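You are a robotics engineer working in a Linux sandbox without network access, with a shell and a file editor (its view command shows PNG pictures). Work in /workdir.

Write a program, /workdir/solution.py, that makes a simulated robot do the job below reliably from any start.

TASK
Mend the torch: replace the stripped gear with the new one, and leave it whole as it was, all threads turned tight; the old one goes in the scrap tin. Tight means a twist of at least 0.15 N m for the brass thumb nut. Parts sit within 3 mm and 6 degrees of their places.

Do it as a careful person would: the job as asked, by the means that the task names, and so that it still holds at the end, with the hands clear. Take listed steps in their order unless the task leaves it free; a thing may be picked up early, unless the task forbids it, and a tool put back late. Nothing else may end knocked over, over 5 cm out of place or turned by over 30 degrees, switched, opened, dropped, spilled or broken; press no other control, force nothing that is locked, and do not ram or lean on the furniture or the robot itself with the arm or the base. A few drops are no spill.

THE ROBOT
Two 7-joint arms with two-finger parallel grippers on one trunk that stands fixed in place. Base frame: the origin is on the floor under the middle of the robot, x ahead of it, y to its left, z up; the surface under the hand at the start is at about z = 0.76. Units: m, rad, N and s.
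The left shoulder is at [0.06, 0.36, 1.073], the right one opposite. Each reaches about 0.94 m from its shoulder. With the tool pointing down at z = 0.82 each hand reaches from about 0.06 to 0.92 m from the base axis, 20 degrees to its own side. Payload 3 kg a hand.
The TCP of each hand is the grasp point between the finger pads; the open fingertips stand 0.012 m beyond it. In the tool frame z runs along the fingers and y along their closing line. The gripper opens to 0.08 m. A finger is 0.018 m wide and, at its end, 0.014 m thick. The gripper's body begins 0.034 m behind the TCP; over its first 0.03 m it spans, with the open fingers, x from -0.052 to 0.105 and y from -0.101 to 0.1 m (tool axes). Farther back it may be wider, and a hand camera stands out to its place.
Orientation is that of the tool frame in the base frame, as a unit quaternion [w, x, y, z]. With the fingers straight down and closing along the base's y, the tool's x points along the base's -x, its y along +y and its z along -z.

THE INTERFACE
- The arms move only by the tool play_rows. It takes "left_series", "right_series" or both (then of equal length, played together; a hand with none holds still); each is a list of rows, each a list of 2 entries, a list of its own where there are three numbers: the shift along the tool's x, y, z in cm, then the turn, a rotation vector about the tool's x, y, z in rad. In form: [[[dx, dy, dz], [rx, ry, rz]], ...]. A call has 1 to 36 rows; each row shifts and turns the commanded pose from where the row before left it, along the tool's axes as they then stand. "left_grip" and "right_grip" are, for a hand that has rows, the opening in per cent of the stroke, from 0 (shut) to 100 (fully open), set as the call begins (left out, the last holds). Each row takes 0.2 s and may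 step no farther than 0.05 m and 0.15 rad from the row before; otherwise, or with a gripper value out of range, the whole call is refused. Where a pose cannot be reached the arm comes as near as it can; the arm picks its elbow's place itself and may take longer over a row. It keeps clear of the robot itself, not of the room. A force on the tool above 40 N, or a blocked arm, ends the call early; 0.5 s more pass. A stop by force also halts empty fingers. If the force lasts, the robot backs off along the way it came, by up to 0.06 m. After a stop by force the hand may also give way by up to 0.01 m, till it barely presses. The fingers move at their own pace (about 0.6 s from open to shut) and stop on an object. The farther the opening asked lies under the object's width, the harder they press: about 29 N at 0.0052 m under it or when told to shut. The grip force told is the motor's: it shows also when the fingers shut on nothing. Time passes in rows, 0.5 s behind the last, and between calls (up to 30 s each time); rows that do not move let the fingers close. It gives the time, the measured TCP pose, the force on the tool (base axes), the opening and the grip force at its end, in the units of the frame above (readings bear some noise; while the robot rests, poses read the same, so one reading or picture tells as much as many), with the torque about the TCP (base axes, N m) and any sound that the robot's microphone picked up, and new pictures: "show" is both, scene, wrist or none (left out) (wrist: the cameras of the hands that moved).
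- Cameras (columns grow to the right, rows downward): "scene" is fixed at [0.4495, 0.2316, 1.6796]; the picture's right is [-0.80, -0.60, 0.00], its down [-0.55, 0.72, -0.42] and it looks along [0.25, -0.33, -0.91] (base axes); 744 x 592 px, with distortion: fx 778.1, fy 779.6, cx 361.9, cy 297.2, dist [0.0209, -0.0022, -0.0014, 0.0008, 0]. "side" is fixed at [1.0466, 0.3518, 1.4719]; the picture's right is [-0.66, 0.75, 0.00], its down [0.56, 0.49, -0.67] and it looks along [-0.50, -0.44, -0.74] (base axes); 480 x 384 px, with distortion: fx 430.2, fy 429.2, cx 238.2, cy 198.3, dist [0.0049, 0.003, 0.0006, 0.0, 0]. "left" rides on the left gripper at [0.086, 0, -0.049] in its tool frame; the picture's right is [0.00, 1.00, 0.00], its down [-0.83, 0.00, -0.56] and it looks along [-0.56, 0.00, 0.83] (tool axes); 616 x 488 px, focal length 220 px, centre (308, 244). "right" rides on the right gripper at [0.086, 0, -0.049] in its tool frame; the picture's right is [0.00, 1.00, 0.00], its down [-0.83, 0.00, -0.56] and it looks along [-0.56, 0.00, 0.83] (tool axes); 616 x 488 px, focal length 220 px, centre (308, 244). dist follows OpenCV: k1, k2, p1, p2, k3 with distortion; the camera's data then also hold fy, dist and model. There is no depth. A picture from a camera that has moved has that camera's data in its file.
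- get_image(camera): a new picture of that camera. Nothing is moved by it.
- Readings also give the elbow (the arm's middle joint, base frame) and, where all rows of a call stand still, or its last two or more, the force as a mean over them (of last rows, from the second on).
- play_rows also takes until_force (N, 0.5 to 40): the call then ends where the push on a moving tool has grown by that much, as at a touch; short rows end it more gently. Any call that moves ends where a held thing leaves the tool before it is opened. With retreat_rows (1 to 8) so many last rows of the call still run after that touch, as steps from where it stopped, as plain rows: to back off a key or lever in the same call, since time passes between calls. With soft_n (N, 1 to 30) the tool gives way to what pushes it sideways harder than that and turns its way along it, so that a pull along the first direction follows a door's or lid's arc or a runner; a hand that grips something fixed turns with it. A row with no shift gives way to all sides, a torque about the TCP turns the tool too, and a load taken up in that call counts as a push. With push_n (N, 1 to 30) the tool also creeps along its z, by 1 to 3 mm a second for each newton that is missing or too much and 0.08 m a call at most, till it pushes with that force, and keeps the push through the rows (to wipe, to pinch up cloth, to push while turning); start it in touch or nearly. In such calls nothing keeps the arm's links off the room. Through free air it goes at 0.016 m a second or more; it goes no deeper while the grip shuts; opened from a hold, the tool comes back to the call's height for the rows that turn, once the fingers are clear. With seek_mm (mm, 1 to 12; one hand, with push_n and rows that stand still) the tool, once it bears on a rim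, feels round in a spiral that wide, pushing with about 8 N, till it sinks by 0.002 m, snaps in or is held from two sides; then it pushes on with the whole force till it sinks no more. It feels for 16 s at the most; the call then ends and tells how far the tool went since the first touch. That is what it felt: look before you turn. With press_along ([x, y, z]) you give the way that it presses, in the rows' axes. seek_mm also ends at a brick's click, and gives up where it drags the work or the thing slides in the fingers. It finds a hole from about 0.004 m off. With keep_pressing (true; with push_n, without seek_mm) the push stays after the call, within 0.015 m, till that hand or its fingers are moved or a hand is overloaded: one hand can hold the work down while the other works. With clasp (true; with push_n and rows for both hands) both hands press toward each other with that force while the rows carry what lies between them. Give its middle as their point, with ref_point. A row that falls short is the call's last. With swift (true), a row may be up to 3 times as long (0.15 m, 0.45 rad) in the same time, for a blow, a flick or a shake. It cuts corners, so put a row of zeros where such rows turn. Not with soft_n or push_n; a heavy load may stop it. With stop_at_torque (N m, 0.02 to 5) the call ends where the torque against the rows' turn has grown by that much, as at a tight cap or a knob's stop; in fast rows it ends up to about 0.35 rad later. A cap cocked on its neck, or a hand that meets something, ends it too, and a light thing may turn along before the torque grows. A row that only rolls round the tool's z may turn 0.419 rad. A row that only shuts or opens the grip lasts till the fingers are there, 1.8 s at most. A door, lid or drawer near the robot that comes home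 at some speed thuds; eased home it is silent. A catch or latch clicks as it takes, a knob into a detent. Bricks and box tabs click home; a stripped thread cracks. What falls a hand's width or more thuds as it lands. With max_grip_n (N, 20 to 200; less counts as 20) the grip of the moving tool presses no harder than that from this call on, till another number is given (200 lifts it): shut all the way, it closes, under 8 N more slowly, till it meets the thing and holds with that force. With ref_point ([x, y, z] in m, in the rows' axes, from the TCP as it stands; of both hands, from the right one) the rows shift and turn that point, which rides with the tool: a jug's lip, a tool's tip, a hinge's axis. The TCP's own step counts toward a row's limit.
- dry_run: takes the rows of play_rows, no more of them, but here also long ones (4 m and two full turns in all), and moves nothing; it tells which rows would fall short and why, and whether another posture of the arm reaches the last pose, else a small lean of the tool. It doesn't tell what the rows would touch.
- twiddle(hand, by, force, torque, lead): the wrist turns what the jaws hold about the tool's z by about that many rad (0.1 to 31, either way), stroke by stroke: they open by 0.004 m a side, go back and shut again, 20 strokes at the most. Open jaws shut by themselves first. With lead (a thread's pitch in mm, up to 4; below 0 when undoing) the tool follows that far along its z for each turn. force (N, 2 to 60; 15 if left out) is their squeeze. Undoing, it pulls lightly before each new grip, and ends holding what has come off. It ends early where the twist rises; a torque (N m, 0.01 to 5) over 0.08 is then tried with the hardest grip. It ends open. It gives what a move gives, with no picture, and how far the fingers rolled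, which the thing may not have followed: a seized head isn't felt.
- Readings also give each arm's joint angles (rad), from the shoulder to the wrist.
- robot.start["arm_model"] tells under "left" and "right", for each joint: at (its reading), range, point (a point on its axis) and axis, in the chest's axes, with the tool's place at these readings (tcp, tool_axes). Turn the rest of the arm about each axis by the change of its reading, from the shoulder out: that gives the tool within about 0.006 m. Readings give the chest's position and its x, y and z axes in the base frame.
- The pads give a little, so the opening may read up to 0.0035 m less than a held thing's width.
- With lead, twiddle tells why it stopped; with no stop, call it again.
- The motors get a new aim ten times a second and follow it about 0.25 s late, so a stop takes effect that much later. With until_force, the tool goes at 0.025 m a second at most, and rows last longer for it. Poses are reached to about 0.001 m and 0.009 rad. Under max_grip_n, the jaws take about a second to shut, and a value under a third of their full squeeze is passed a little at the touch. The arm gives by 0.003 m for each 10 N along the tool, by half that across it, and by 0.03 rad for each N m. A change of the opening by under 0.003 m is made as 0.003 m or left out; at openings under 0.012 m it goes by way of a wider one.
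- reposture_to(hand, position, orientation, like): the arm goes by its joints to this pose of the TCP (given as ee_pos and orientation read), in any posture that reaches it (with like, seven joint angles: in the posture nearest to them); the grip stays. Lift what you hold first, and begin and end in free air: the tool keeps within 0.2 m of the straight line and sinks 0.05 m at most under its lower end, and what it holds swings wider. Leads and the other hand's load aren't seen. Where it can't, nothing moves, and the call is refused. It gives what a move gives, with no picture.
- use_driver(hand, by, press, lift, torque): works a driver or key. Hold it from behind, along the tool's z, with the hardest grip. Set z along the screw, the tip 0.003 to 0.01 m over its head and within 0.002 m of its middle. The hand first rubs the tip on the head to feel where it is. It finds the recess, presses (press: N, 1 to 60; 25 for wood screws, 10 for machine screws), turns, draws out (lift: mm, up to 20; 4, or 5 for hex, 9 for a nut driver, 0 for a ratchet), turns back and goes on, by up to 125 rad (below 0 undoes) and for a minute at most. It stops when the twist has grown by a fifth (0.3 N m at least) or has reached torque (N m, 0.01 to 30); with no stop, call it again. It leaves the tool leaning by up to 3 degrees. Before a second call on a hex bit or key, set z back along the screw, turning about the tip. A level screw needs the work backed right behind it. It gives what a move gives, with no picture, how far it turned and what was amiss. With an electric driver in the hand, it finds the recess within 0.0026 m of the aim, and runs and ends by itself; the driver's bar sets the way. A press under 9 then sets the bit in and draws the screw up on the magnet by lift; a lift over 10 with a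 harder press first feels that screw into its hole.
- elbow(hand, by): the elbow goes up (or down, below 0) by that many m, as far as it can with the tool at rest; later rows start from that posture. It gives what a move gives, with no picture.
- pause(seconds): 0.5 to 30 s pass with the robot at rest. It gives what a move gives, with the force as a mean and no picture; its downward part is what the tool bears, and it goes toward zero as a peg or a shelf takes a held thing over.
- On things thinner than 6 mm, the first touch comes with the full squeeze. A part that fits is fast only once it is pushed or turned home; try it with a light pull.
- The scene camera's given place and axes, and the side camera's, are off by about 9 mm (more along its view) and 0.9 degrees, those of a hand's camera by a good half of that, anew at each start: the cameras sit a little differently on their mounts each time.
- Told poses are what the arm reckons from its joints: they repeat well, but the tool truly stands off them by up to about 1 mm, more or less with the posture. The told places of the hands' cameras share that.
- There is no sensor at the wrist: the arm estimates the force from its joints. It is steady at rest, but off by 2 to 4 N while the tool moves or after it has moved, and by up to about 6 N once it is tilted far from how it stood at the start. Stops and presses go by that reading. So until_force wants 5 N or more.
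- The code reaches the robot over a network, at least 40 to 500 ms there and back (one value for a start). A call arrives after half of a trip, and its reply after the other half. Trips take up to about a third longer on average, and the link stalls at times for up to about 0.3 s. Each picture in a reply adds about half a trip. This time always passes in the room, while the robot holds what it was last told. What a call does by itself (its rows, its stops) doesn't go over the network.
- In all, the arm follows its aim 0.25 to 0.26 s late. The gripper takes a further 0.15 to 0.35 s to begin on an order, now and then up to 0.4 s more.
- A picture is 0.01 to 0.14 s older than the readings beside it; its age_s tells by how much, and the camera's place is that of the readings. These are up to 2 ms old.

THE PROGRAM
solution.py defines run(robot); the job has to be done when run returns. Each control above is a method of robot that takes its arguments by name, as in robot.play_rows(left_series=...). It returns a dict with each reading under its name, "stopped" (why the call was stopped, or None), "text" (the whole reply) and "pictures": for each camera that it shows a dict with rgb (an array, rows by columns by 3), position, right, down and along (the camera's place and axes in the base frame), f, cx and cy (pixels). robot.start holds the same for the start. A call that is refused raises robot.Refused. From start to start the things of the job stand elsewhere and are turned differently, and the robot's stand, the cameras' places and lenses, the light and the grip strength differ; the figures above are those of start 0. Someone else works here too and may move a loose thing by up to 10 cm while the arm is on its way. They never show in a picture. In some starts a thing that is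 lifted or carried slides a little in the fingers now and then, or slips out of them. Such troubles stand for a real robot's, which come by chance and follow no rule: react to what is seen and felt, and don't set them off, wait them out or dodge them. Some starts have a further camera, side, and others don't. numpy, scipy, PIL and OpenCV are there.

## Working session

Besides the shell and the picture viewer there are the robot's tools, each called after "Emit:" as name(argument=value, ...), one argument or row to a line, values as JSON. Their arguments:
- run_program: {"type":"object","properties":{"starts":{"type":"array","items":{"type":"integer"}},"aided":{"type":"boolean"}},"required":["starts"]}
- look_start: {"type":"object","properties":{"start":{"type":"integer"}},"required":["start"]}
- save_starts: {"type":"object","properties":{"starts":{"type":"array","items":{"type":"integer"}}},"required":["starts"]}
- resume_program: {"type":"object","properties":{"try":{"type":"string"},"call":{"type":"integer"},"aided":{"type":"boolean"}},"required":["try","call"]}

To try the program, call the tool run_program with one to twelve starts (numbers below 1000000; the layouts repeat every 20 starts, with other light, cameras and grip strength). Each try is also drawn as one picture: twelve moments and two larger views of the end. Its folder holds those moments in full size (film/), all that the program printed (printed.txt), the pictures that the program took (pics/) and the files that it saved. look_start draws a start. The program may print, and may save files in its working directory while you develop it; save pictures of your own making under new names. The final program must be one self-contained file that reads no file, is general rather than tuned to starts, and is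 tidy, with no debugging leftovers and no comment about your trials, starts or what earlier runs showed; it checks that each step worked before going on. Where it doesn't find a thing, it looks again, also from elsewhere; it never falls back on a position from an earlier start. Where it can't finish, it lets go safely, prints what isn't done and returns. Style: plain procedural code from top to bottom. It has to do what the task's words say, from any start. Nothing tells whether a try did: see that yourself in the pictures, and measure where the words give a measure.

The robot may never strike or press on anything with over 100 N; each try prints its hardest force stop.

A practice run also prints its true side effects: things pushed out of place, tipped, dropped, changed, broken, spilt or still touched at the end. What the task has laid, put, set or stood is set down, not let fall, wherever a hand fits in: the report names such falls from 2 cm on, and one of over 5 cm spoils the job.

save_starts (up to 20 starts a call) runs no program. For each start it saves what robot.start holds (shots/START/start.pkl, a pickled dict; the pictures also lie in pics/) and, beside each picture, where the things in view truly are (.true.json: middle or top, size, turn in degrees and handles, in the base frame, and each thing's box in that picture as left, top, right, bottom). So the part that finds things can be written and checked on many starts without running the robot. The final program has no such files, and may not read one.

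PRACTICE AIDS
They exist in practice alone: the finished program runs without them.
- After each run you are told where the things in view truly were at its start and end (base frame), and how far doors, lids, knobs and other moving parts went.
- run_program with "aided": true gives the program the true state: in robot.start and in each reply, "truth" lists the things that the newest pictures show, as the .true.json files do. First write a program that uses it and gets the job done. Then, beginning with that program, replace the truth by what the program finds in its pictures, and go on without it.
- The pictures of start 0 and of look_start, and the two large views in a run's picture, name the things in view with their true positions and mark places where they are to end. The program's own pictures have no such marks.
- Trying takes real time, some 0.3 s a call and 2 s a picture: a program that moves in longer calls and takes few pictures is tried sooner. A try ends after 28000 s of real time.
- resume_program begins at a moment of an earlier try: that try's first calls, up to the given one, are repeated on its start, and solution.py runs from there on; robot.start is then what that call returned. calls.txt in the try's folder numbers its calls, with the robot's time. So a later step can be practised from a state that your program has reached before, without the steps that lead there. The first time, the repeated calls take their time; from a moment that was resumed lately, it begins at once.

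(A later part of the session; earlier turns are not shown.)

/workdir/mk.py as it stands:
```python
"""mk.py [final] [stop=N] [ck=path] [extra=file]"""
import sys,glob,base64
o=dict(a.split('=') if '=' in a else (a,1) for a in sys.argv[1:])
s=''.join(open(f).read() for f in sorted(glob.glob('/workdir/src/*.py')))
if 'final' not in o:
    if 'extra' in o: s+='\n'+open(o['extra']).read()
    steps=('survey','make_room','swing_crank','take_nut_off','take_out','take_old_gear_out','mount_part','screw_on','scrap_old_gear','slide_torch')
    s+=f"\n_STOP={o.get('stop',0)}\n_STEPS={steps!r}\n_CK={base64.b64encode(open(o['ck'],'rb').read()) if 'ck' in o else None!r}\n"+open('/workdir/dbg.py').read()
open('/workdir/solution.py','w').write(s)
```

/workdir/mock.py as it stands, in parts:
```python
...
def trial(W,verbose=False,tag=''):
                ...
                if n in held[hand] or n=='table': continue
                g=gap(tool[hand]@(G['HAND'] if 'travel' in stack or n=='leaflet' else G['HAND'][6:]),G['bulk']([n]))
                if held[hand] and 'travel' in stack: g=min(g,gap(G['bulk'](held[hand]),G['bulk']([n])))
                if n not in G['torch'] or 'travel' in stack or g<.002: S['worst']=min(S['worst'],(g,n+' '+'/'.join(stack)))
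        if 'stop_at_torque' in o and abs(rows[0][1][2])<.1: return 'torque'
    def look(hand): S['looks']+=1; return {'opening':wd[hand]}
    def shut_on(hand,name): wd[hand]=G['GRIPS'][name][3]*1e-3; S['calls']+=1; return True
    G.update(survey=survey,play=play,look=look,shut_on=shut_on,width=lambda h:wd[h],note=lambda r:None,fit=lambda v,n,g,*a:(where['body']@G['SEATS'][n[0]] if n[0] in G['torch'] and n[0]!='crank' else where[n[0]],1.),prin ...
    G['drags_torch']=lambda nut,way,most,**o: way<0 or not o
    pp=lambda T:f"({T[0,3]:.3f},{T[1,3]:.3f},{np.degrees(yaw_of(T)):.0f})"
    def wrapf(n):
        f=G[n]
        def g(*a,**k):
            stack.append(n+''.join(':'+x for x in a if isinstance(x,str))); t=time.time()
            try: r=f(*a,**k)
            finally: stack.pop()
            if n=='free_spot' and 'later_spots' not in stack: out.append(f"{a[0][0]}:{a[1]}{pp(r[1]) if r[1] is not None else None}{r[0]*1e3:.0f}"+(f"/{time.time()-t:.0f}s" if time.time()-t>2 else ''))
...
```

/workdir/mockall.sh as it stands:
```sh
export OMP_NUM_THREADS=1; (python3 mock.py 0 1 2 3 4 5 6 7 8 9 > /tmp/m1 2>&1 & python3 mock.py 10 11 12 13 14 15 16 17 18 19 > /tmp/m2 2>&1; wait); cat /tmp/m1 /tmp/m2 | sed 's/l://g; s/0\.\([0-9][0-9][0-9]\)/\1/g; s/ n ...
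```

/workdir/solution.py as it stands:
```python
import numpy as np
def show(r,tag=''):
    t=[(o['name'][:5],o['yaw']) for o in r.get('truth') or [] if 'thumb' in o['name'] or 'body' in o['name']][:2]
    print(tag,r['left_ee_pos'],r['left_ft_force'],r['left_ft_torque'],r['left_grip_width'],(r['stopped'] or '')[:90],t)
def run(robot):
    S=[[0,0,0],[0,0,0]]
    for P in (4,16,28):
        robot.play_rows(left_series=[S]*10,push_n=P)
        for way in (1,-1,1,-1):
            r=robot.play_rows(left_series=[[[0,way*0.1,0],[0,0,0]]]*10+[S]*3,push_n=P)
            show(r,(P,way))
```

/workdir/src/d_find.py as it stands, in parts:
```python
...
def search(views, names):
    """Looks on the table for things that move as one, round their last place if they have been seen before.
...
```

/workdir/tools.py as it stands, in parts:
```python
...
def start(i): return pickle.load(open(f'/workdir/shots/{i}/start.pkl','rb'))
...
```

```bash
cd /workdir && export OMP_NUM_THREADS=1 && sed -i "s/G\['drags_torch'\]=lambda nut,way,most,\*\*o: way<0 or not o/G['drags_torch']=lambda nut,way,most,**o: not any(x.startswith('unscrew') for x in stack)/" mock.py && bash mockall.sh | sed 's/ calls.*//' | cut -c1-330
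```

```text
0 shift[-18.   0.]-11deg 26 4.6 tail(703,297,60)10/2s 4.6 head(628,297,60)10 cover(703,217,0)10 bridge(627,-083,0)10 old(627,-143,-90)4 [left old 0.3] TIN l 20 Done. 
     gap 4 crank cover; reach 20 scrap_old_gear/put_in_tin:left/set_down:left:old;
1 shift[-36.   9.]-0deg 39 r:new(728,-049,-90)10 [right new 0.3] 4.6 tail(713,-089,-90)3 4.6 head(850,391,-60)6 cover(805,331,-30)10 bridge(745,451,-90)10 old(820,451,-90)10 old(728,-049,30)8 [right old -0.7] TIN r 11 Done. 
     gap 4 crank cover; reach -11 scrap_old_gear/put_in_tin:right/traveright;
2 shift[0. 0.]-0deg 37 4.6 tail(594,-020,60)9 4.6 head(580,380,60)8 cover(640,360,-120)8 bridge(624,020,-120)10 TIN l 20 Done. 
     gap 4 leaflet new; reach 38 set_down:left:tail;
3 shift[0. 0.]-0deg 22 4.6 tail(639,-041,120)7 4.6 head(564,339,90)7 cover(639,419,-90)10 bridge(594,-001,-150)8 TIN l 16 Done. 
     gap 4 crank cover; reach 7 set_down:left:tail;
4 shift[-36.   0.]-0deg 23 new(639,-132,-90)10 [left new 0.3] 4.6 tail(579,-151,0)10 4.6 head(640,328,60)10 cover(640,248,0)2 bridge(579,-091,180)8 old(594,-212,-90)10 [right old 0] TIN r 20 Done. 
     gap 4 crank cover; reach 15 set_down:left:old;
5 shift[-45.   0.]0deg 42 4.6 tail(580,-112,60)10 4.6 head(702,348,0)10 cover(657,288,-60)9 bridge(596,008,-90)6 TIN l 18 Done. 
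     gap 4 crank cover; reach 20 put_in_tin:left/set_down:left:old/traveleft;
6 shift[0. 0.]0deg 48 4.6 tail(628,048,60)10 4.6 head(763,047,0)10 cover(705,428,180)10 bridge(689,068,-120)10 TIN l 17 Done. 
     gap 4 crank cover; reach 17 put_in_tin:left/set_down:left:old;
7 shift[-18.   0.]0deg 34 4.6 tail(699,117,0)9 4.6 head(594,037,60)10 cover(654,497,180)4 bridge(714,257,0)7 TIN l 20 Done. 
     gap 4 crank cover; reach 28 set_down:left:cover/traveleft;
8 shift[-9.  0.]0deg 26 4.6 tail(706,056,30)10 4.6 head(781,496,90)10 cover(706,136,0)8 bridge(631,256,0)10 old(661,-084,-90)10 [right old 0] TIN r 20 Done. 
     gap 4 crank cover; reach 49 traveright;
9 shift[-18.   0.]-0deg 24 new(679,-022,180)10 4.6 tail(664,-142,0)7 4.6 head(739,418,60)10 cover(754,338,180)9 bridge(679,138,180)9 old(694,-082,-90)10 [right old 0] TIN r 8 Done. 
     gap 4 crank cover; reach -7 slide_torch/head/traveleft/traveright;
10 shift[-27.   9.]-11deg 51 new(668,048,150)10 [left new -0.3] 4.6 tail(593,088,60)10 4.6 head(743,388,90)10 cover(668,368,-60)10 bridge(728,228,0)9 TIN l 8 Done. 
     gap 3 leaflet head/traveleft; reach 7 put_in_tin:left/set_down:left:old;
11 shift[-27.   0.]-11deg 33 new(653,-032,-120)10 [left new -0.3] 4.6 tail(578,-012,60)10 4.6 head(638,408,60)10 cover(653,328,0)9 bridge(578,068,0)10 old(668,-112,-90)10 [right old 0] TIN r 20 Done. 
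     gap 4 crank cover; reach 27 set_down:left:old;
12 shift[0. 0.]-0deg 38 new(629,-051,150)8 [left new 0.3] 4.6 tail(614,-131,0)7 4.6 head(733,369,90)6 cover(703,309,180)6 bridge(734,-031,0)10 TIN l 12 Done. 
     gap 3 tin bring_near:new/new; reach 9 bring_near:new/new/traveleft;
13 shift[0. 0.]-0deg 47 4.6 tail(594,-030,60)10 4.6 head(640,430,60)10 cover(655,350,180)10 bridge(699,110,0)9 TIN l 20 Done. 
     gap 4 crank cover; reach 35 put_in_tin:left/set_down:left:old;
14 shift[0. 0.]0deg 55 new(765,080,-60)10 [left new -0.5] 4.6 tail(735,520,60)10 4.6 head(795,520,90)10 cover(795,440,180)10 bridge(735,020,-90)9 old(735,-040,-90)10 [right old -0.7] TIN r 19 Done. 
     gap 4 crank cover; reach 13 set_down:left:old;
15 shift[-27.   0.]0deg 24 new(680,110,150)8 4.6 tail(680,-050,60)10 4.6 head(665,230,0)7 cover(755,330,0)9 bridge(680,030,0)10 old(740,-030,-60)10 [right old 0.3] TIN r 14 Done. 
     gap 4 crank cover; reach 13 set_down:left:old;
16 shift[-9.  0.]11deg 22 r:new(735,-040,30)10 [right new -0.5] 4.6 tail(675,-000,30)10 4.6 head(660,180,0)7 cover(690,340,-90)9 bridge(690,120,180)10 old(690,-100,-90)10 [right old 0] TIN r 20 Done. 
     gap 4 crank cover; reach 12 slide_torch/head/traveleft/traveright;
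17 shift[-36.  27.]0deg 18 r:new(635,-072,-90)9 [right new 0] 4.6 tail(574,368,-90)10 4.6 head(574,428,90)10 cover(590,-212,-90)10 bridge(619,008,0)7 old(575,-052,-120)7 [right old 0] TIN r 20 Done. 
     gap 4 crank cover; reach 23 cover;
18 shift[0. 0.]-0deg 38 r:new(685,-090,-90)10 [right new 0] 4.6 tail(685,170,-30)6 4.6 head(715,350,60)10 cover(760,290,-120)10 bridge(685,110,0)4 old(715,410,-120)10 old(685,-110,0)10 [right old 0] TIN r 14 Done. 
     gap 4 crank cover; reach -2 traveright;
19 shift[-18.   0.]-0deg 28 r:new(746,-020,30)10 [right new 0] 4.6 tail(716,-080,0)7 4.6 head(776,020,60)4 cover(791,480,180)3 bridge(731,120,180)7 TIN l 5 Done. 
     gap 4 crank cover; reach 4 set_down:left:head;
```

```bash
cd /workdir && python3 mk.py
```

```text
(no output)
```

Emit:
run_program(
  starts=[21,32,45,46,50,51,52,53,55,57,58,59],
  aided=true,
)

```text
start 21: the program ran to its end; ended at 1335 s after 688 calls; force stops 0; side effects: none; picture: runs/023_start21/film.png
truly, at the start (base frame, m): torch body middle [0.812, 0.136, 0.792], turned -92.0 degrees; new gear middle [0.822, -0.119, 0.769], turned -92.0 degrees; torch cover middle [0.811, 0.109, 0.798], turned -92.0 degrees; brass thumb nut middle [0.813, 0.169, 0.818], turned -92.0 degrees; brass thumb nut middle [0.808, 0.03, 0.818], turned -92.0 degrees; torch crank middle [0.809, 0.068, 0.842], turned -92.0 degrees; scrap top [0.926, -0.14, 0.764], turned 49.0 degrees
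truly, at the end (base frame, m): torch body middle [0.812, 0.137, 0.792], turned -92.0 degrees; new gear middle [0.811, 0.119, 0.781], turned -104.0 degrees; torch cover middle [0.811, 0.11, 0.798], turned -92.0 degrees; brass thumb nut middle [0.813, 0.169, 0.818], turned -88.0 degrees; brass thumb nut middle [0.807, 0.03, 0.818], turned 147.0 degrees; torch crank middle [0.809, 0.068, 0.842], turned -92.0 degrees; stripped gear middle [0.926, -0.142, 0.773], turned -116.0 degrees; scrap top [0.926, -0.14, 0.764], turned 49.0 degrees
truly, parts that move: dial turns from 0 (shut) to 355 (open) degrees: 0 at the start, 0 to 0 on the way, 0 at the end; table spoon drawer slides from 0 (shut) to 160 (open) mm: 0 at the start, 0 to 0 on the way, 0 at the end
Done.

start 32: the program ran to its end; ended at 1218 s after 681 calls; force stops 0; side effects: none; picture: runs/023_start32/film.png
truly, at the start (base frame, m): torch body middle [0.694, 0.121, 0.792], turned -108.0 degrees; new gear middle [0.764, -0.094, 0.769], turned 109.0 degrees; torch cover middle [0.686, 0.096, 0.798], turned -108.0 degrees; brass thumb nut middle [0.704, 0.152, 0.818], turned -108.0 degrees; brass thumb nut middle [0.661, 0.02, 0.818], turned -108.0 degrees; torch crank middle [0.673, 0.056, 0.842], turned -108.0 degrees; scrap top [0.679, -0.135, 0.764], turned 102.0 degrees; scrap tin middle [0.679, -0.135, 0.771], turned 102.0 degrees
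truly, at the end (base frame, m): torch body middle [0.694, 0.121, 0.792], turned -108.0 degrees; new gear middle [0.688, 0.105, 0.781], turned -177.0 degrees; torch cover middle [0.686, 0.095, 0.798], turned -108.0 degrees; brass thumb nut middle [0.704, 0.152, 0.818], turned -131.0 degrees; brass thumb nut middle [0.66, 0.02, 0.818], turned 97.0 degrees; torch crank middle [0.672, 0.056, 0.842], turned -108.0 degrees; stripped gear middle [0.677, -0.132, 0.773], turned -45.0 degrees; scrap top [0.679, -0.135, 0.764], turned 102.0 degrees
truly, parts that move: dial turns from 0 (shut) to 355 (open) degrees: 0 at the start, 0 to 0 on the way, 0 at the end
Done.

start 45: the program ran to its end; ended at 1166 s after 631 calls; force stops 0; side effects: none; picture: runs/023_start45/film.png
truly, at the start (base frame, m): torch body middle [0.653, 0.167, 0.792], turned -69.0 degrees; new gear middle [0.594, -0.044, 0.769], turned -79.0 degrees; torch cover middle [0.662, 0.141, 0.798], turned -69.0 degrees; brass thumb nut middle [0.641, 0.197, 0.818], turned -69.0 degrees; brass thumb nut middle [0.691, 0.067, 0.818], turned -69.0 degrees; torch crank middle [0.678, 0.102, 0.842], turned -69.0 degrees; scrap top [0.728, -0.044, 0.764], turned -128.0 degrees; leaflet middle [0.819, 0.239, 0.905], turned -90.0 degrees; scrap tin middle [0.728, -0.044, 0.771], turned -128.0 degrees; dial middle [0.87, 0.52, 0.808], turned to 0.0 degrees (shut 0.0, open 355.0); kitchen timer middle [0.87, 0.52, 0.777], turned -110.0 degrees
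truly, at the end (base frame, m): torch body middle [0.653, 0.168, 0.792], turned -68.0 degrees; new gear middle [0.659, 0.151, 0.781], turned -91.0 degrees; torch cover middle [0.664, 0.142, 0.798], turned -67.0 degrees; brass thumb nut middle [0.641, 0.198, 0.818], turned 174.0 degrees; brass thumb nut middle [0.693, 0.069, 0.818], turned -117.0 degrees; torch crank middle [0.68, 0.103, 0.842], turned -67.0 degrees; stripped gear middle [0.719, -0.039, 0.773], turned 80.0 degrees; scrap top [0.724, -0.042, 0.764], turned -126.0 degrees; leaflet middle [0.819, 0.239, 0.905], turned -90.0 degrees
truly, parts that move: dial turns from 0 (shut) to 355 (open) degrees: 0 at the start, 0 to 0 on the way, 0 at the end
Done.

start 46: the program ran to its end; ended at 1238 s after 654 calls; force stops 0; side effects: none; picture: runs/023_start46/film.png
truly, at the start (base frame, m): torch body middle [0.703, 0.248, 0.792], turned -103.0 degrees; new gear middle [0.657, -0.023, 0.769], turned 133.0 degrees; torch cover middle [0.697, 0.222, 0.798], turned -103.0 degrees; brass thumb nut middle [0.711, 0.28, 0.818], turned -103.0 degrees; brass thumb nut middle [0.679, 0.144, 0.818], turned -103.0 degrees; torch crank middle [0.688, 0.181, 0.842], turned -103.0 degrees; scrap top [0.656, -0.154, 0.764], turned -121.0 degrees; scrap tin middle [0.656, -0.154, 0.771], turned -121.0 degrees
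truly, at the end (base frame, m): torch body middle [0.705, 0.248, 0.792], turned -103.0 degrees; new gear middle [0.701, 0.23, 0.781], turned 75.0 degrees; torch cover middle [0.699, 0.222, 0.798], turned -103.0 degrees; brass thumb nut middle [0.712, 0.279, 0.818], turned 91.0 degrees; brass thumb nut middle [0.682, 0.144, 0.818], turned 94.0 degrees; torch crank middle [0.69, 0.18, 0.842], turned -102.0 degrees; stripped gear middle [0.652, -0.15, 0.773], turned -45.0 degrees; scrap top [0.656, -0.154, 0.764], turned -121.0 degrees; scrap tin middle [0.656, -0.154, 0.771], turned -121.0 degrees
truly, parts that move: dial turns from 0 (shut) to 355 (open) degrees: 0 at the start, 0 to 0 on the way, 0 at the end; table spoon drawer slides from 0 (shut) to 160 (open) mm: 0 at the start, 0 to 0 on the way, 0 at the end
Done.

start 50: the program ran to its end; ended at 1144 s after 659 calls; force stops 0; side effects: none; picture: runs/023_start50/film.png
truly, at the start (base frame, m): torch body middle [0.643, 0.251, 0.792], turned -53.0 degrees; new gear middle [0.696, 0.083, 0.769], turned 149.0 degrees; torch cover middle [0.659, 0.23, 0.798], turned -53.0 degrees; brass thumb nut middle [0.624, 0.277, 0.818], turned -53.0 degrees; brass thumb nut middle [0.707, 0.166, 0.818], turned -53.0 degrees; torch crank middle [0.684, 0.196, 0.842], turned -53.0 degrees; scrap top [0.646, -0.179, 0.764], turned 0.0 degrees; scrap tin middle [0.646, -0.179, 0.771], turned 0.0 degrees
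truly, at the end (base frame, m): torch body middle [0.642, 0.251, 0.792], turned -55.0 degrees; new gear middle [0.651, 0.237, 0.781], turned 125.0 degrees; big black gear middle [0.672, 0.207, 0.808], turned -55.0 degrees; torch cover middle [0.657, 0.229, 0.798], turned -56.0 degrees; brass thumb nut middle [0.623, 0.278, 0.818], turned -152.0 degrees; brass thumb nut middle [0.702, 0.164, 0.818], turned 140.0 degrees; torch crank middle [0.681, 0.195, 0.842], turned -55.0 degrees; stripped gear middle [0.642, -0.176, 0.773], turned -45.0 degrees; scrap top [0.646, -0.179, 0.764], turned 0.0 degrees; scrap tin middle [0.646, -0.179, 0.771], turned 0.0 degrees
truly, parts that move: dial turns from 0 (shut) to 355 (open) degrees: 0 at the start, 0 to 0 on the way, 0 at the end
Done.

start 51: the program ran to its end; ended at 1261 s after 676 calls; force stops 0; side effects: none; picture: runs/023_start51/film.png
truly, at the start (base frame, m): torch body middle [0.666, 0.154, 0.792], turned -68.0 degrees; new gear middle [0.694, -0.015, 0.769], turned -123.0 degrees; torch cover middle [0.677, 0.129, 0.798], turned -68.0 degrees; brass thumb nut middle [0.654, 0.184, 0.818], turned -68.0 degrees; brass thumb nut middle [0.707, 0.055, 0.818], turned -68.0 degrees; torch crank middle [0.692, 0.09, 0.842], turned -68.0 degrees; scrap top [0.729, -0.18, 0.764], turned -56.0 degrees; leaflet middle [0.841, 0.111, 0.905], turned -91.0 degrees; scrap tin middle [0.729, -0.18, 0.771], turned -56.0 degrees; dial middle [0.87, 0.42, 0.808], turned to 0.0 degrees (shut 0.0, open 355.0); kitchen timer middle [0.87, 0.42, 0.777], turned -110.0 degrees
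truly, at the end (base frame, m): torch body middle [0.666, 0.155, 0.792], turned -67.0 degrees; new gear middle [0.673, 0.138, 0.781], turned -26.0 degrees; torch cover middle [0.676, 0.129, 0.798], turned -67.0 degrees; brass thumb nut middle [0.653, 0.185, 0.818], turned 9.0 degrees; brass thumb nut middle [0.707, 0.056, 0.818], turned 114.0 degrees; torch crank middle [0.692, 0.091, 0.842], turned -67.0 degrees; stripped gear middle [0.724, -0.181, 0.773], turned 0.0 degrees; scrap top [0.729, -0.18, 0.764], turned -56.0 degrees
truly, parts that move: dial turns from 0 (shut) to 355 (open) degrees: 0 at the start, 0 to 0 on the way, 0 at the end
Done.

start 52: the program ran to its end; ended at 432 s after 214 calls; force stops 0; side effects: none; picture: runs/023_start52/film.png
truly, at the start (base frame, m): torch body middle [0.694, 0.121, 0.792], turned -108.0 degrees; new gear middle [0.764, -0.094, 0.769], turned 109.0 degrees; torch cover middle [0.686, 0.096, 0.798], turned -108.0 degrees; brass thumb nut middle [0.704, 0.152, 0.818], turned -108.0 degrees; brass thumb nut middle [0.661, 0.02, 0.818], turned -108.0 degrees; torch crank middle [0.673, 0.056, 0.842], turned -108.0 degrees; scrap top [0.679, -0.135, 0.764], turned 102.0 degrees; scrap tin middle [0.679, -0.135, 0.771], turned 102.0 degrees
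truly, at the end (base frame, m): torch body middle [0.715, 0.126, 0.792], turned -80.0 degrees; new gear middle [0.629, -0.05, 0.769], turned 171.0 degrees; big black gear middle [0.724, 0.074, 0.808], turned 14.0 degrees; torch cover middle [0.719, 0.1, 0.798], turned -80.0 degrees; brass thumb nut middle [0.709, 0.158, 0.818], turned -109.0 degrees; brass thumb nut middle [0.612, -0.11, 0.767], turned 58.0 degrees; torch crank middle [0.739, 0.078, 0.842], turned 14.0 degrees; scrap top [0.679, -0.135, 0.764], turned 102.0 degrees
truly, parts that move: dial turns from 0 (shut) to 355 (open) degrees: 0 at the start, 0 to 0 on the way, 0 at the end; table spoon drawer slides from 0 (shut) to 160 (open) mm: 0 at the start, 0 to 0 on the way, 0 at the end
Not done: the head nut would not come loose

start 53: the program ran to its end; ended at 1171 s after 640 calls; force stops 0; side effects: none; picture: runs/023_start53/film.png
truly, at the start (base frame, m): torch body middle [0.636, 0.167, 0.792], turned -105.0 degrees; new gear middle [0.69, -0.068, 0.769], turned -95.0 degrees; torch cover middle [0.628, 0.141, 0.798], turned -105.0 degrees; brass thumb nut middle [0.644, 0.198, 0.818], turned -105.0 degrees; brass thumb nut middle [0.607, 0.064, 0.818], turned -105.0 degrees; torch crank middle [0.617, 0.1, 0.842], turned -105.0 degrees; scrap top [0.619, -0.167, 0.764], turned 101.0 degrees; scrap tin middle [0.619, -0.167, 0.771], turned 101.0 degrees
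truly, at the end (base frame, m): torch body middle [0.634, 0.168, 0.792], turned -105.0 degrees; new gear middle [0.63, 0.151, 0.781], turned 159.0 degrees; torch cover middle [0.627, 0.141, 0.798], turned -105.0 degrees; brass thumb nut middle [0.643, 0.199, 0.818], turned 166.0 degrees; brass thumb nut middle [0.606, 0.065, 0.818], turned 98.0 degrees; torch crank middle [0.616, 0.101, 0.842], turned -105.0 degrees; stripped gear middle [0.616, -0.165, 0.773], turned -45.0 degrees; scrap top [0.619, -0.167, 0.764], turned 101.0 degrees; scrap tin middle [0.619, -0.167, 0.771], turned 101.0 degrees
truly, parts that move: dial turns from 0 (shut) to 355 (open) degrees: 0 at the start, 0 to 0 on the way, 0 at the end
Done.

start 55: the program ran to its end; ended at 1257 s after 659 calls; force stops 0; side effects: none; picture: runs/023_start55/film.png
truly, at the start (base frame, m): torch body middle [0.791, 0.158, 0.792], turned -95.0 degrees; new gear middle [0.704, 0.106, 0.769], turned 151.0 degrees; torch cover middle [0.789, 0.131, 0.798], turned -95.0 degrees; brass thumb nut middle [0.794, 0.19, 0.818], turned -95.0 degrees; brass thumb nut middle [0.782, 0.052, 0.818], turned -95.0 degrees; torch crank middle [0.785, 0.089, 0.842], turned -95.0 degrees; scrap top [0.842, -0.078, 0.764], turned 18.0 degrees; scrap tin middle [0.842, -0.078, 0.771], turned 18.0 degrees; pepper mill middle [1.07, -0.1, 0.85], turned 90.0 degrees
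truly, at the end (base frame, m): torch body middle [0.792, 0.158, 0.792], turned -94.0 degrees; new gear middle [0.791, 0.14, 0.781], turned 115.0 degrees; torch cover middle [0.79, 0.13, 0.798], turned -94.0 degrees; brass thumb nut middle [0.795, 0.19, 0.818], turned 100.0 degrees; brass thumb nut middle [0.784, 0.051, 0.818], turned 130.0 degrees; torch crank middle [0.787, 0.089, 0.842], turned -94.0 degrees; stripped gear middle [0.838, -0.081, 0.773], turned 179.0 degrees; scrap top [0.842, -0.078, 0.764], turned 18.0 degrees
truly, parts that move: dial turns from 0 (shut) to 355 (open) degrees: 0 at the start, 0 to 0 on the way, 0 at the end
Done.

start 57: the program ran to its end; ended at 1258 s after 654 calls; force stops 0; side effects: none; picture: runs/023_start57/film.png
truly, at the start (base frame, m): torch body middle [0.601, 0.15, 0.792], turned -87.0 degrees; new gear middle [0.75, -0.086, 0.769], turned -98.0 degrees; torch cover middle [0.602, 0.123, 0.798], turned -87.0 degrees; brass thumb nut middle [0.599, 0.182, 0.818], turned -87.0 degrees; brass thumb nut middle [0.607, 0.043, 0.818], turned -87.0 degrees; torch crank middle [0.605, 0.081, 0.842], turned -87.0 degrees; scrap top [0.733, -0.188, 0.764], turned -105.0 degrees; leaflet middle [0.739, 0.21, 0.905], turned -92.0 degrees; scrap tin middle [0.733, -0.188, 0.771], turned -105.0 degrees
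truly, at the end (base frame, m): torch body middle [0.601, 0.151, 0.792], turned -87.0 degrees; new gear middle [0.602, 0.134, 0.781], turned 116.0 degrees; torch cover middle [0.603, 0.123, 0.798], turned -87.0 degrees; brass thumb nut middle [0.6, 0.184, 0.818], turned 144.0 degrees; brass thumb nut middle [0.606, 0.045, 0.818], turned 145.0 degrees; torch crank middle [0.605, 0.082, 0.842], turned -87.0 degrees; stripped gear middle [0.728, -0.19, 0.773], turned 34.0 degrees; scrap top [0.733, -0.188, 0.764], turned -105.0 degrees; leaflet middle [0.739, 0.21, 0.905], turned -92.0 degrees
truly, parts that move: dial turns from 0 (shut) to 355 (open) degrees: 0 at the start, 0 to 0 on the way, 0 at the end
Done.

start 58: the program ran to its end; ended at 1242 s after 664 calls; force stops 0; side effects: none; picture: runs/023_start58/film.png
truly, at the start (base frame, m): torch body middle [0.756, 0.085, 0.792], turned -114.0 degrees; new gear middle [0.755, -0.131, 0.769], turned -90.0 degrees; torch cover middle [0.745, 0.06, 0.798], turned -114.0 degrees; brass thumb nut middle [0.77, 0.115, 0.818], turned -114.0 degrees; brass thumb nut middle [0.713, -0.012, 0.818], turned -114.0 degrees; torch crank middle [0.728, 0.022, 0.842], turned -114.0 degrees; scrap top [0.846, -0.28, 0.764], turned 162.0 degrees; scrap tin middle [0.846, -0.28, 0.771], turned 162.0 degrees; leaflet middle [0.944, 0.008, 0.905], turned -91.0 degrees
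truly, at the end (base frame, m): torch body middle [0.76, 0.084, 0.792], turned -113.0 degrees; new gear middle [0.753, 0.069, 0.781], turned 114.0 degrees; torch cover middle [0.75, 0.06, 0.798], turned -113.0 degrees; brass thumb nut middle [0.773, 0.114, 0.818], turned -141.0 degrees; brass thumb nut middle [0.719, -0.014, 0.818], turned 127.0 degrees; torch crank middle [0.734, 0.021, 0.842], turned -112.0 degrees; stripped gear middle [0.839, -0.28, 0.773], turned -16.0 degrees; scrap top [0.846, -0.28, 0.764], turned 162.0 degrees
truly, parts that move: dial turns from 0 (shut) to 355 (open) degrees: 0 at the start, 0 to 0 on the way, 0 at the end; table spoon drawer slides from 0 (shut) to 160 (open) mm: 0 at the start, 0 to 0 on the way, 0 at the end
Done.

start 59: the program ran to its end; ended at 1251 s after 682 calls; force stops 0; side effects: none; picture: runs/023_start59/film.png
truly, at the start (base frame, m): torch body middle [0.807, 0.295, 0.792], turned -96.0 degrees; new gear middle [0.769, -0.047, 0.769], turned 42.0 degrees; torch cover middle [0.805, 0.269, 0.798], turned -96.0 degrees; brass thumb nut middle [0.811, 0.328, 0.818], turned -96.0 degrees; brass thumb nut middle [0.796, 0.19, 0.818], turned -96.0 degrees; torch crank middle [0.8, 0.227, 0.842], turned -96.0 degrees; scrap top [0.811, 0.089, 0.764], turned 111.0 degrees
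truly, at the end (base frame, m): torch body middle [0.808, 0.295, 0.792], turned -96.0 degrees; new gear middle [0.806, 0.277, 0.781], turned 52.0 degrees; big black gear middle [0.802, 0.242, 0.808], turned -96.0 degrees; torch cover middle [0.805, 0.268, 0.798], turned -96.0 degrees; brass thumb nut middle [0.811, 0.327, 0.818], turned 125.0 degrees; brass thumb nut middle [0.797, 0.189, 0.818], turned -112.0 degrees; torch crank middle [0.8, 0.226, 0.842], turned -96.0 degrees; stripped gear middle [0.806, 0.091, 0.773], turned -30.0 degrees; scrap top [0.811, 0.089, 0.764], turned 111.0 degrees
truly, parts that move: dial turns from 0 (shut) to 355 (open) degrees: 0 at the start, 0 to 0 on the way, 0 at the end; table spoon drawer slides from 0 (shut) to 160 (open) mm: 0 at the start, 0 to 0 on the way, 0 at the end
Done.
```

```bash
cd /workdir && cat > t13.py <<'E'
import sys,re,glob
for d in sorted(glob.glob(sys.argv[1])):
    L=open(d+'/log.txt').read().split('\n'); out=[]
    i=0; last=None
    while i<len(L):
        m=re.search(r'> drags_torch (\w+) nut (-?\d) (\d+)',L[i])
        if m:
            j=i+1; zs=[];ns=[];bs=[]
            while j<len(L) and '< drags_torch' not in L[j]:
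                a=re.search(r"push_n': \d+\} \(([\d.]+) (-?[\d.]+) ([\d.]+) y",L[j])
                if a: zs.append(float(a[3]))
                b=re.search(r'nuts (\[.*\]) body (\S+)',L[j])
                if b: ns.append([n for n in eval(b[1]) if n[1]>800]); bs.append(float(b[2]))
                j+=1
            if ns:
                a=[n[0 if m[1]=='head' else -1][0] if n else None for n in ns]
                if last!=m[1] or m[3]=='90': out.append('\n   '+m[1]); last=m[1]
                out.append(f"{'P' if zs else ''}{'+' if m[2]=='1' else '-'}{a[-1:] if m[3]=='90' else a}{'!' if 'True' in L[j] else ''}"+(f"z{zs[-1]-800:.0f}" if zs else ''))
            i=j
        i+=1
    print(d[5:],' '.join(out).replace(', ',','))
E
python3 t13.py 'runs/023_*'
```

```text
023_start21 
   tail P+[3,9,15,20]z25 +[26,32,37] 
   head P+[11,17,23,29]z24 +[34,40,46] 
   head -[20]! P-[20,19,18,14]z24 P-[9,6,3]z24 +[4,4]! 
   tail -[248]! P-[249,249,244,239]z24 P-[239,238,238]z24 +[239,239,239]!
023_start32 
   tail P+[7,20,26,32]z25 +[38,43,49] 
   head P+[0,0,3,8]z25 +[14,20,25] 
   head -[351]! P-[351,350,345,340]z25 P-[339,337,336]z25 +[336,336]! 
   tail -[218]! P-[218,218,213,208]z25 P-[207,207,207]z25 +[208,208,208] 
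   tail -[207]! P-[207,207,207,207]z25 P-[206,206,205]z25 +[205,206]!
023_start45 
   tail P+[6,21,26,32]z25 +[38,44,49] 
   head P+[0,0,3,9]z25 +[14,19,25] 
   head -[242]! P-[242,242,242,242]z25 P-[241,241,241]z25 +[241]! 
   tail -[319]! P-[319,317,314,311]z24 P-[310,310,310]z25 +[311]!
023_start46 
   tail P+[1,4,9,15]z25 +[21,26,32] 
   head P+[0,1,7,12]z25 +[18,24,29] 
   head -[205]! P-[205,204,200,196]z25 P-[195,194,194]z25 +[193,194,193]! 
   tail -[206]! P-[203,199,198,197]z25 P-[197,197,197]z25 +[197]!
023_start50 
   tail P+[5,11,17,23]z25 +[29,35,40] 
   head P+[359,0,5,10]z25 +[16,22,27] 
   head -[275]! P-[275,275,271,265]z25 P-[264,263,264]z25 +[263,264,263]! 
   tail -[206]! P-[205,200,199,196]z25 P-[195,195,195]z25 +[195]!
023_start51 
   tail P+[0,0,4,9]z25 +[15,20,26] 
   head P+[359,4,10,16]z26 +[21,27,33] 
   head -[87]! P-[87,86,81,77]z25 P-[76,76,75]z25 +[75,76,76]! 
   tail -[189]! P-[189,189,185,182]z26 P-[181,181,181]z25 +[181]!
023_start52 
   tail P+[5,19,24,30]z26 +[36,42,47] 
   head P+[0,0,1,7]z25 +[327,327]! P+[326,327,327,327]z25 +[328]! P+[328,329,329,330]z25 +[329,330]! P+[330]!z25 +[331]!
023_start53 
   tail P+[7,17,23,29]z27 +[35,40,46] 
   head P+[0,0,2,7]z25 +[12,18,23] 
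   head -[285]! P-[284,279,275,272]z26 P-[271,271,271]z24 +[271]! 
   tail -[211]! P-[206,205,205,204]z24 P-[205,205,203]z24 +[203]!
023_start55 
   tail P+[6,12,18,23]z27 +[29,35,41] 
   head P+[5,11,16,23]z28 +[28,34,40] 
   head -[209]! P-[211,207,202,197]z25 P-[194,194,194]z26 +[194]! 
   tail -[234]! P-[231,227,225,224]z25 P-[224,224,224]z25 +[225]!
023_start57 
   tail P+[0,0,2,8]z25 +[13,19,25] 
   head P+[2,7,13,19]z28 +[24,30,36] 
   head -[253]! P-[250,250,248,243]z26 P-[239,235,231]z28 +[231]! 
   tail -[241]! P-[241,240,236,233]z26 P-[232]!z28 +[233]!
023_start58 
   tail P+[5,11,16,22]z29 +[27,33,39] 
   head P+[0,1,6,12]z25 +[18,23,29] 
   head -[342]! P-[342,342,338,333]z25 P-[333,333,332]z25 +[332]! 
   tail -[248]! P-[247,243,241,240]z25 P-[240,240,240]z25 +[240]!
023_start59 
   tail P+[5,11,17,23]z28 +[28,34,40] 
   head P+[0,0,5,11]z26 +[16,22,28] 
   head -[232]! P-[231,231,228,223]z25 P-[221,220,220]z25 +[220,221]! 
   tail -[358]! P-[355,351,348,347]z26 P-[346,346,346]z25 +[346,346,346] 
   tail -[346]! P-[346,346,345,345]z25 P-[344,344,343]z25 +[344,344]!
```

```bash
cd /workdir && awk '/> take_nut_off head/,0' runs/023_start52/log.txt | grep -v "^ *[<>] find" | sed -n '7,42p' | sed 's/^ *//; s/ tilt 0//' | cut -c1-190; echo; awk '/> screw_on head/,0' runs/023_start45/log.txt | awk '/> drags_torch/,0' | grep -v "^ *fit@" | awk '/< drags_torch True/&&!f{f=NR} {L[NR]=$0} END{for(i=f-12;i<f+42;i++)print L[i]}' | sed 's/^ *//' | cut -c1-150
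```

```text
#130 [299] l n=3   (704.9 157.2 858.4 y165.2) F=[-1.0, 0.1, 1.7] Tz=-0.16 w=0.032 g=0.1  
#131 [301] l n=8  {'until_force': 7} (704.8 157.0 829.5 y165.2) F=[-0.4, 0.7, 2.1] Tz=0.09 w=0.032 g=0.1  
#132 [302] l n=1 0 {'max_grip_n': 36} (704.8 156.9 829.4 y165.2) F=[-0.3, 0.3, 1.9] Tz=0.02 w=0.024 g=35.5  
< grasp True 15s
> drags_torch head nut 1 4
#133 [304] l n=7  {'push_n': 18} (706.1 156.7 827.8 y170.8) F=[-5.3, 2.2, 16.4] Tz=-0.02 w=0.0238 g=34.8  
nuts [(0, 818), (165, 767)] body -107.0
fit@134 head nut q=0.80 (705.3 157.1 811.2 y-107.3) d=[  0.1   0.7  -0.1   1.1  -0.9 -51.8] err [0.3 1.1 0.2] 
#135 [308] l n=7  {'push_n': 18} (706.5 157.0 826.5 y176.4) F=[-0.1, 1.9, 16.3] Tz=-0.01 w=0.0235 g=34.7  
nuts [(0, 818), (165, 767)] body -107.0
fit@136 head nut q=0.81 (705.3 157.1 811.3 y-107.3) d=[ -0.   -0.1   0.1   0.   -0.8 -49.4] err [0.3 1.1 0.3] 
#137 [311] l n=7  {'push_n': 18} (706.5 156.9 825.3 y-178.1) F=[-1.5, 1.5, 18.2] Tz=-0.17 w=0.0232 g=34.6  
nuts [(1, 818), (165, 767)] body -107.0
fit@138 head nut q=0.78 (705.4 157.2 811.4 y-107.3) d=[ -0.1   0.1   0.1   0.9  -0.3 -49.9] err [0.4 1.2 0.4] 
#139 [315] l n=7  {'push_n': 18} (706.5 157.0 825.3 y-172.5) F=[-2.1, 2.1, 19.2] Tz=0.01 w=0.0232 g=34.9  
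nuts [(7, 818), (165, 767)] body -107.0
fit@140 head nut q=0.82 (705.4 157.0 811.5 y-107.3) d=[  0.2   0.    0.1  -1.   -0.1 -50.3] err [0.4 1.  0.5] 
< drags_torch False 58s
#141 [318] l n=1 0.032  (706.6 156.9 824.8 y-172.4) F=[0.7, 0.3, 1.8] Tz=0.07 w=0.0323 g=0.0  
#142 [319] l n=2   (703.9 157.1 839.2 y-172.4) F=[-0.6, 0.0, 0.7] Tz=-0.15 w=0.0323 g=0.0  
fit@143 body q=0.80 (687.5 100.2 760.6 y-107.3) d=[-0.1 -0.1 -0.1  0.5 -0.3  0.4] err [0.5 1.  0.5] -0.3
#144 [322] l n=3   (706.5 157.2 829.3 y-172.4) F=[-0.2, 0.3, 1.8] Tz=0.0 w=0.0323 g=0.1  
#145 [323] l n=1 0 {'max_grip_n': 36} (706.4 157.2 829.4 y-171.9) F=[0.1, 0.2, 1.8] Tz=-0.04 w=0.0232 g=34.7  
> drags_torch head nut 1 3
#146 [325] l n=4   (706.3 157.7 829.4 y-166.6) F=[-0.2, 1.7, 1.8] Tz=-0.03 w=0.0238 g=35.7  
nuts [(327, 818), (165, 767)] body -107.0
fit@147 head nut q=0.73 (704.6 158.1 811.1 y-171.9) d=[  0.5  -1.1  -0.4   1.4  -3.4 -41.2] err [0.6 1.1 0.1] 
#148 [327] l n=4   (705.8 157.8 829.5 y-160.5) F=[0.7, -0.6, 0.7] Tz=-0.21 w=0.0238 g=34.5  
nuts [(327, 818), (159, 767)] body -101.0
fit@149 head nut q=0.75 (703.8 158.2 811.3 y-165.7) d=[ 0.7 -0.2  0.2 -0.9 -2.3 57.6] err [-0.2  1.2  0.3] 
< drags_torch True 24s
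#150 [330] l n=1 0.032  (706.4 157.3 829.4 y-160.7) F=[-0.1, 0.5, 0.0] Tz=-0.11 w=0.0318 g=0.1  
#151 [332] l n=3   (706.0 157.1 853.1 y169.1) F=[0.9, 1.5, -0.1] Tz=-0.14 w=0.0318 g=0.1  
fit@152 body q=0.84 (692.8 99.3 760.2 y-100.7) d=[ 0.1  0.3 -0.4 -1.8  2.4 -1.2] err [-0.2  0.9  0.1] 0.3
#153 [335] l n=5   (704.2 157.4 828.9 y169.2) F=[-0.6, 0.6, 0.5] Tz=0.05 w=0.0318 g=0.0  
#154 [336] l n=1 0 {'max_grip_n': 36} (704.2 157.5 828.9 y169.2) F=[-0.3, 0.4, 0.3] Tz=0.0 w=0.024 g=35.1  

#403 [780] l n=4   (595.6 200.7 828.4 y-17.4) F=[1.7, 0.9, -0.9] Tz=0.05 w=0.0232 g=34.1  
nuts [(306, 818), (223, 767)] body -70.0
#405 [783] l n=4   (595.6 200.7 828.4 y-23.4) F=[-0.3, 0.6, 0.4] Tz=0.16 w=0.0232 g=33.9  
nuts [(300, 818), (223, 767)] body -70.0
#407 [786] l n=4   (595.6 200.7 828.3 y-28.8) F=[0.6, 0.5, -0.4] Tz=0.24 w=0.0232 g=33.9  
nuts [(295, 818), (223, 767)] body -70.0
#409 [789] l n=4   (595.6 200.7 828.3 y-34.3) F=[0.3, -0.4, -1.0] Tz=0.2 w=0.0232 g=34.0  
nuts [(289, 818), (223, 767)] body -70.0
#411 [791] l n=4   (595.5 200.7 828.2 y-40.2) F=[-1.3, -0.3, -1.7] Tz=0.17 w=0.0232 g=34.0  
nuts [(242, 818), (221, 767)] body -68.0
#413 [794] l n=4   (595.2 201.0 828.2 y-46.0) F=[0.5, -2.1, -0.7] Tz=0.11 w=0.0232 g=33.7  
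nuts [(242, 818), (226, 767)] body -73.0
< drags_torch True 221s
#415 [797] l n=1 0.032  (595.4 201.4 828.3 y-46.0) F=[0.8, -0.7, -0.7] Tz=0.12 w=0.0321 g=0.1  
#416 [798] l n=5   (596.3 201.6 852.6 y44.6) F=[1.8, -0.7, -0.8] Tz=0.0 w=0.0321 g=0.0  
#418 [801] l n=5   (596.4 200.8 829.3 y43.9) F=[0.8, 0.5, -1.5] Tz=0.06 w=0.0321 g=0.2  
#419 [802] l n=1 0 {'max_grip_n': 36} (596.1 201.0 828.8 y44.1) F=[-1.3, 0.7, 0.3] Tz=0.11 w=0.024 g=34.3  
> drags_torch head nut -1 4
#420 [804] l n=7  {'push_n': 18} (596.7 200.7 826.5 y38.4) F=[-3.8, 2.6, 16.7] Tz=0.09 w=0.024 g=34.1  
nuts [(242, 818), (226, 767)] body -73.0
#422 [808] l n=7  {'push_n': 18} (596.9 200.9 825.0 y32.4) F=[-4.1, 3.7, 17.6] Tz=0.1 w=0.0235 g=32.6  
nuts [(242, 818), (226, 767)] body -73.0
#424 [811] l n=7  {'push_n': 18} (597.4 201.0 825.0 y27.2) F=[-5.9, 2.8, 18.5] Tz=0.19 w=0.0232 g=31.0  
nuts [(242, 818), (226, 767)] body -73.0
#426 [814] l n=7  {'push_n': 18} (598.0 200.2 825.1 y21.8) F=[-3.9, 1.8, 17.2] Tz=0.36 w=0.0232 g=30.9  
nuts [(242, 818), (227, 767)] body -74.0
< drags_torch False 59s
#428 [817] l n=1 0.032  (597.8 200.4 824.9 y21.6) F=[1.0, 0.2, -1.4] Tz=0.12 w=0.0324 g=0.1  
#429 [818] l n=3   (595.7 201.5 840.5 y51.2) F=[0.7, 0.5, -1.4] Tz=-0.06 w=0.0324 g=0.2  
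#431 [821] l n=3   (597.8 199.4 828.5 y51.8) F=[1.6, 0.2, -1.2] Tz=-0.07 w=0.0324 g=0.2  
#432 [822] l n=1 0 {'max_grip_n': 36} (597.8 200.0 828.4 y52.0) F=[0.7, 0.8, -0.1] Tz=0.0 w=0.0238 g=34.0  
> drags_torch head nut -1 3
#433 [824] l n=7  {'push_n': 18} (598.4 199.7 825.9 y46.3) F=[-4.2, 4.3, 16.7] Tz=0.25 w=0.024 g=35.5  
nuts [(241, 818), (227, 767)] body -74.0
#435 [828] l n=7  {'push_n': 18} (598.9 199.8 824.8 y40.6) F=[-4.6, 3.7, 16.5] Tz=0.31 w=0.024 g=36.3  
nuts [(241, 818), (227, 767)] body -74.0
#437 [831] l n=7  {'push_n': 18} (599.1 199.9 824.7 y34.8) F=[-1.6, 0.9, 17.4] Tz=0.23 w=0.024 g=35.8  
nuts [(241, 818), (227, 767)] body -74.0
< drags_torch False 40s
#439 [834] l n=1 0.032  (598.8 200.0 824.7 y34.7) F=[0.0, 1.2, -0.7] Tz=0.05 w=0.0319 g=0.2  
#440 [837] l n=11   (597.5 199.7 840.2 y-176.0) F=[-0.1, -0.1, -1.0] Tz=0.09 w=0.0319 g=0.0  
#442 [840] l n=3   (598.1 198.8 828.1 y-175.5) F=[0.4, -0.2, -1.1] Tz=0.08 w=0.0319 g=0.1  
#443 [841] l n=1 0 {'max_grip_n': 36} (598.0 199.0 828.1 y-175.5) F=[0.7, -0.1, -0.6] Tz=0.18 w=0.024 g=32.7  
> drags_torch head nut 1 3
#444 [843] l n=4   (598.4 199.3 828.1 y-169.8) F=[-0.7, -0.9, -0.6] Tz=-0.02 w=0.024 g=33.6  
nuts [(241, 818), (221, 767)] body -68.0
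< drags_torch True 13s
#446 [845] l n=1 0.032  (598.4 199.3 828.1 y-169.7) F=[-1.0, -0.8, -0.8] Tz=0.09 w=0.0321 g=0.0  
#447 [847] l n=5   (598.5 199.8 877.7 y-169.7) F=[0.0, 0.5, -2.2] Tz=-0.03 w=0.0321 g=0.0  
< tighten True 626s
< screw_on None 675s
ck14 screw_on head nut call 447 t=847 real=1992
> slide_torch (618.5 142.4 761.0 y-68.6) 0.0080
< slide_torch None 0s
```

```bash
cd /workdir && cat > t17.py <<'E'
import sys,re,glob
tot=0
for d in sorted(glob.glob('runs/01[68]_*')+glob.glob('runs/023_*')):
    L=open(d+'/log.txt').read().split('\n'); nut=None; seq=[]; S=[]
    for l in L:
        m=re.search(r'> (take_nut_off|screw_on) (\w+) nut',l)
        if m: nut=m[2]; seq=[]; S.append((m[1][:4]+' '+nut,seq))
        b=re.search(r'nuts (\[.*\]) body (\S+)',l)
        if b and nut:
            ns=[n for n in eval(b[1]) if n[1]>800]
            if ns: seq.append(ns[0 if nut=='head' else -1][0])
    for name,seq in S:
        tot+=len(seq)
        for i in range(1,len(seq)):
            dl=(seq[i]-seq[i-1]+180)%360-180
            if abs(dl)>17: print(d[5:],name,i,len(seq),seq[max(0,i-3):i+5])
print(tot)
E
python3 t17.py
```

```text
018_start32 take head 4 5 [1, 3, 8, 302]
023_start45 scre head 18 28 [300, 295, 289, 242, 242, 242, 242, 242]
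023_start52 take head 4 19 [0, 1, 7, 327, 327, 326, 327, 327]
1894
```

```bash
cd /workdir && sed -n '143,148p' runs/023_start52/calls.txt; cat > solution.py <<'E'
import numpy as np
S=[[0,0,0],[0,0,0]]
def show(r,tag=''):
    t=[o['yaw'] for o in r.get('truth') or [] if 'thumb' in o['name'] and o['centre'][2]>.8]+[o['yaw'] for o in r.get('truth') or [] if 'body' in o['name']]
    print(tag,r['clock'],r['left_ee_pos'][2],r['left_grip_width'],r['left_grasp_force'],(r['stopped'] or '')[:90],(t[0]-t[1]) if len(t)>1 else t,t[-1:])
def run(robot):
    look=lambda tag: show(robot.play_rows(left_series=[S],show='wrist'),tag)
    robot.play_rows(left_series=[[[0,0,0],[0,0,-0.025]]]*4); look('nudge')
    robot.play_rows(left_series=[[[0,0,0],[0,0,-0.025]]]*4); look('nudge')
    for g in (20,36,50,80,200):
        robot.play_rows(left_series=[S],left_grip=40)
        robot.play_rows(left_series=[S],left_grip=0,max_grip_n=g)
        look(g)
E
```

```text
143 320.1 s play_rows
144 321.7 s play_rows
145 323.0 s play_rows
146 324.6 s play_rows
147 325.5 s play_rows
148 327.4 s play_rows
```

Emit:
resume_program(
  try="023_start52",
  call=145,
  aided=true,
)

```text
start 52: the program ran to its end; ended at 348 s after 19 calls; force stops 0; side effects: wt nut0 is still touched; picture: runs/024_start52/film.png
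truly, at the start (base frame, m): torch body middle [0.694, 0.121, 0.792], turned -108.0 degrees; new gear middle [0.764, -0.094, 0.769], turned 109.0 degrees; torch cover middle [0.686, 0.096, 0.798], turned -108.0 degrees; brass thumb nut middle [0.704, 0.152, 0.818], turned -108.0 degrees; brass thumb nut middle [0.661, 0.02, 0.818], turned -108.0 degrees; torch crank middle [0.673, 0.056, 0.842], turned -108.0 degrees; scrap top [0.679, -0.135, 0.764], turned 102.0 degrees; scrap tin middle [0.679, -0.135, 0.771], turned 102.0 degrees
truly, at the end (base frame, m): torch body middle [0.695, 0.125, 0.792], turned -107.0 degrees; new gear middle [0.629, -0.05, 0.769], turned 171.0 degrees; big black gear middle [0.679, 0.074, 0.808], turned -13.0 degrees; torch cover middle [0.687, 0.1, 0.798], turned -107.0 degrees; brass thumb nut middle [0.705, 0.156, 0.818], turned -89.0 degrees; brass thumb nut middle [0.612, -0.11, 0.767], turned 58.0 degrees; torch crank middle [0.695, 0.071, 0.842], turned -13.0 degrees; scrap top [0.679, -0.135, 0.764], turned 102.0 degrees; leaflet middle [0.879, 0.014, 0.905], turned -92.0 degrees; dial middle [0.92, 0.32, 0.808], turned to 0.0 degrees (shut 0.0, open 355.0); kitchen timer middle [0.92, 0.32, 0.777], turned -110.0 degrees; scrap tin middle [0.679, -0.135, 0.771], turned 102.0 degrees; butter dish lid middle [1.06, 0.17, 0.804], turned 100.0 degrees; butter dish middle [1.06, 0.17, 0.768], turned 100.0 degrees; marmalade jar middle [1.03, -0.05, 0.822], turned -90.0 degrees
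truly, parts that move: dial turns from 0 (shut) to 355 (open) degrees: 0 at the start, 0 to 0 on the way, 0 at the end
nudge 325.5 0.8294 0.0232 35.1  12.0 [-107.0]
nudge 328.0 0.8295 0.0232 34.9  18.0 [-107.0]
20 332.6 0.8295 0.0235 17.3  18.0 [-107.0]
36 336.3 0.8295 0.0232 34.9  18.0 [-107.0]
50 340.0 0.8295 0.0232 35.1  18.0 [-107.0]
80 344.0 0.8295 0.0232 35.1  18.0 [-107.0]
200 347.6 0.8295 0.0232 34.6  18.0 [-107.0]
```

```bash
cd /workdir && cat > solution.py <<'E'
import numpy as np
S=[[0,0,0],[0,0,0]]
def run(robot):
    def look():
        r=robot.play_rows(left_series=[S],show='wrist')
        t=[o['yaw'] for o in r['truth'] if 'thumb' in o['name'] and o['centre'][2]>.8]+[o['yaw'] for o in r['truth'] if 'body' in o['name']]
        return int((t[0]-t[1]+180)%360-180),int(t[1]),r['left_grip_width']
    def turn(a,**k):
        n=int(abs(a)/.026)+1
        r=robot.play_rows(left_series=[S]*3*bool(k)+[[[0,0,0],[0,0,-a/n]]]*n,**k)
        if r['stopped']: print('STOP',r['stopped'][:100])
    turn(.2); print(look())
    for i in range(10): turn(-.035); print(look(),end=' ')
    turn(.2); print(look())
    rng=np.random.default_rng(0)
    for i in range(150):
        for way in (-1,1):
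            a=rng.uniform(.05,.15); turn(way*a); turn(way*(.2-a))
        if i%10==9:
            l=look(); print(i,l,end=' ')
            if l[0]<-10: return
E
```

```text
(no output)
```

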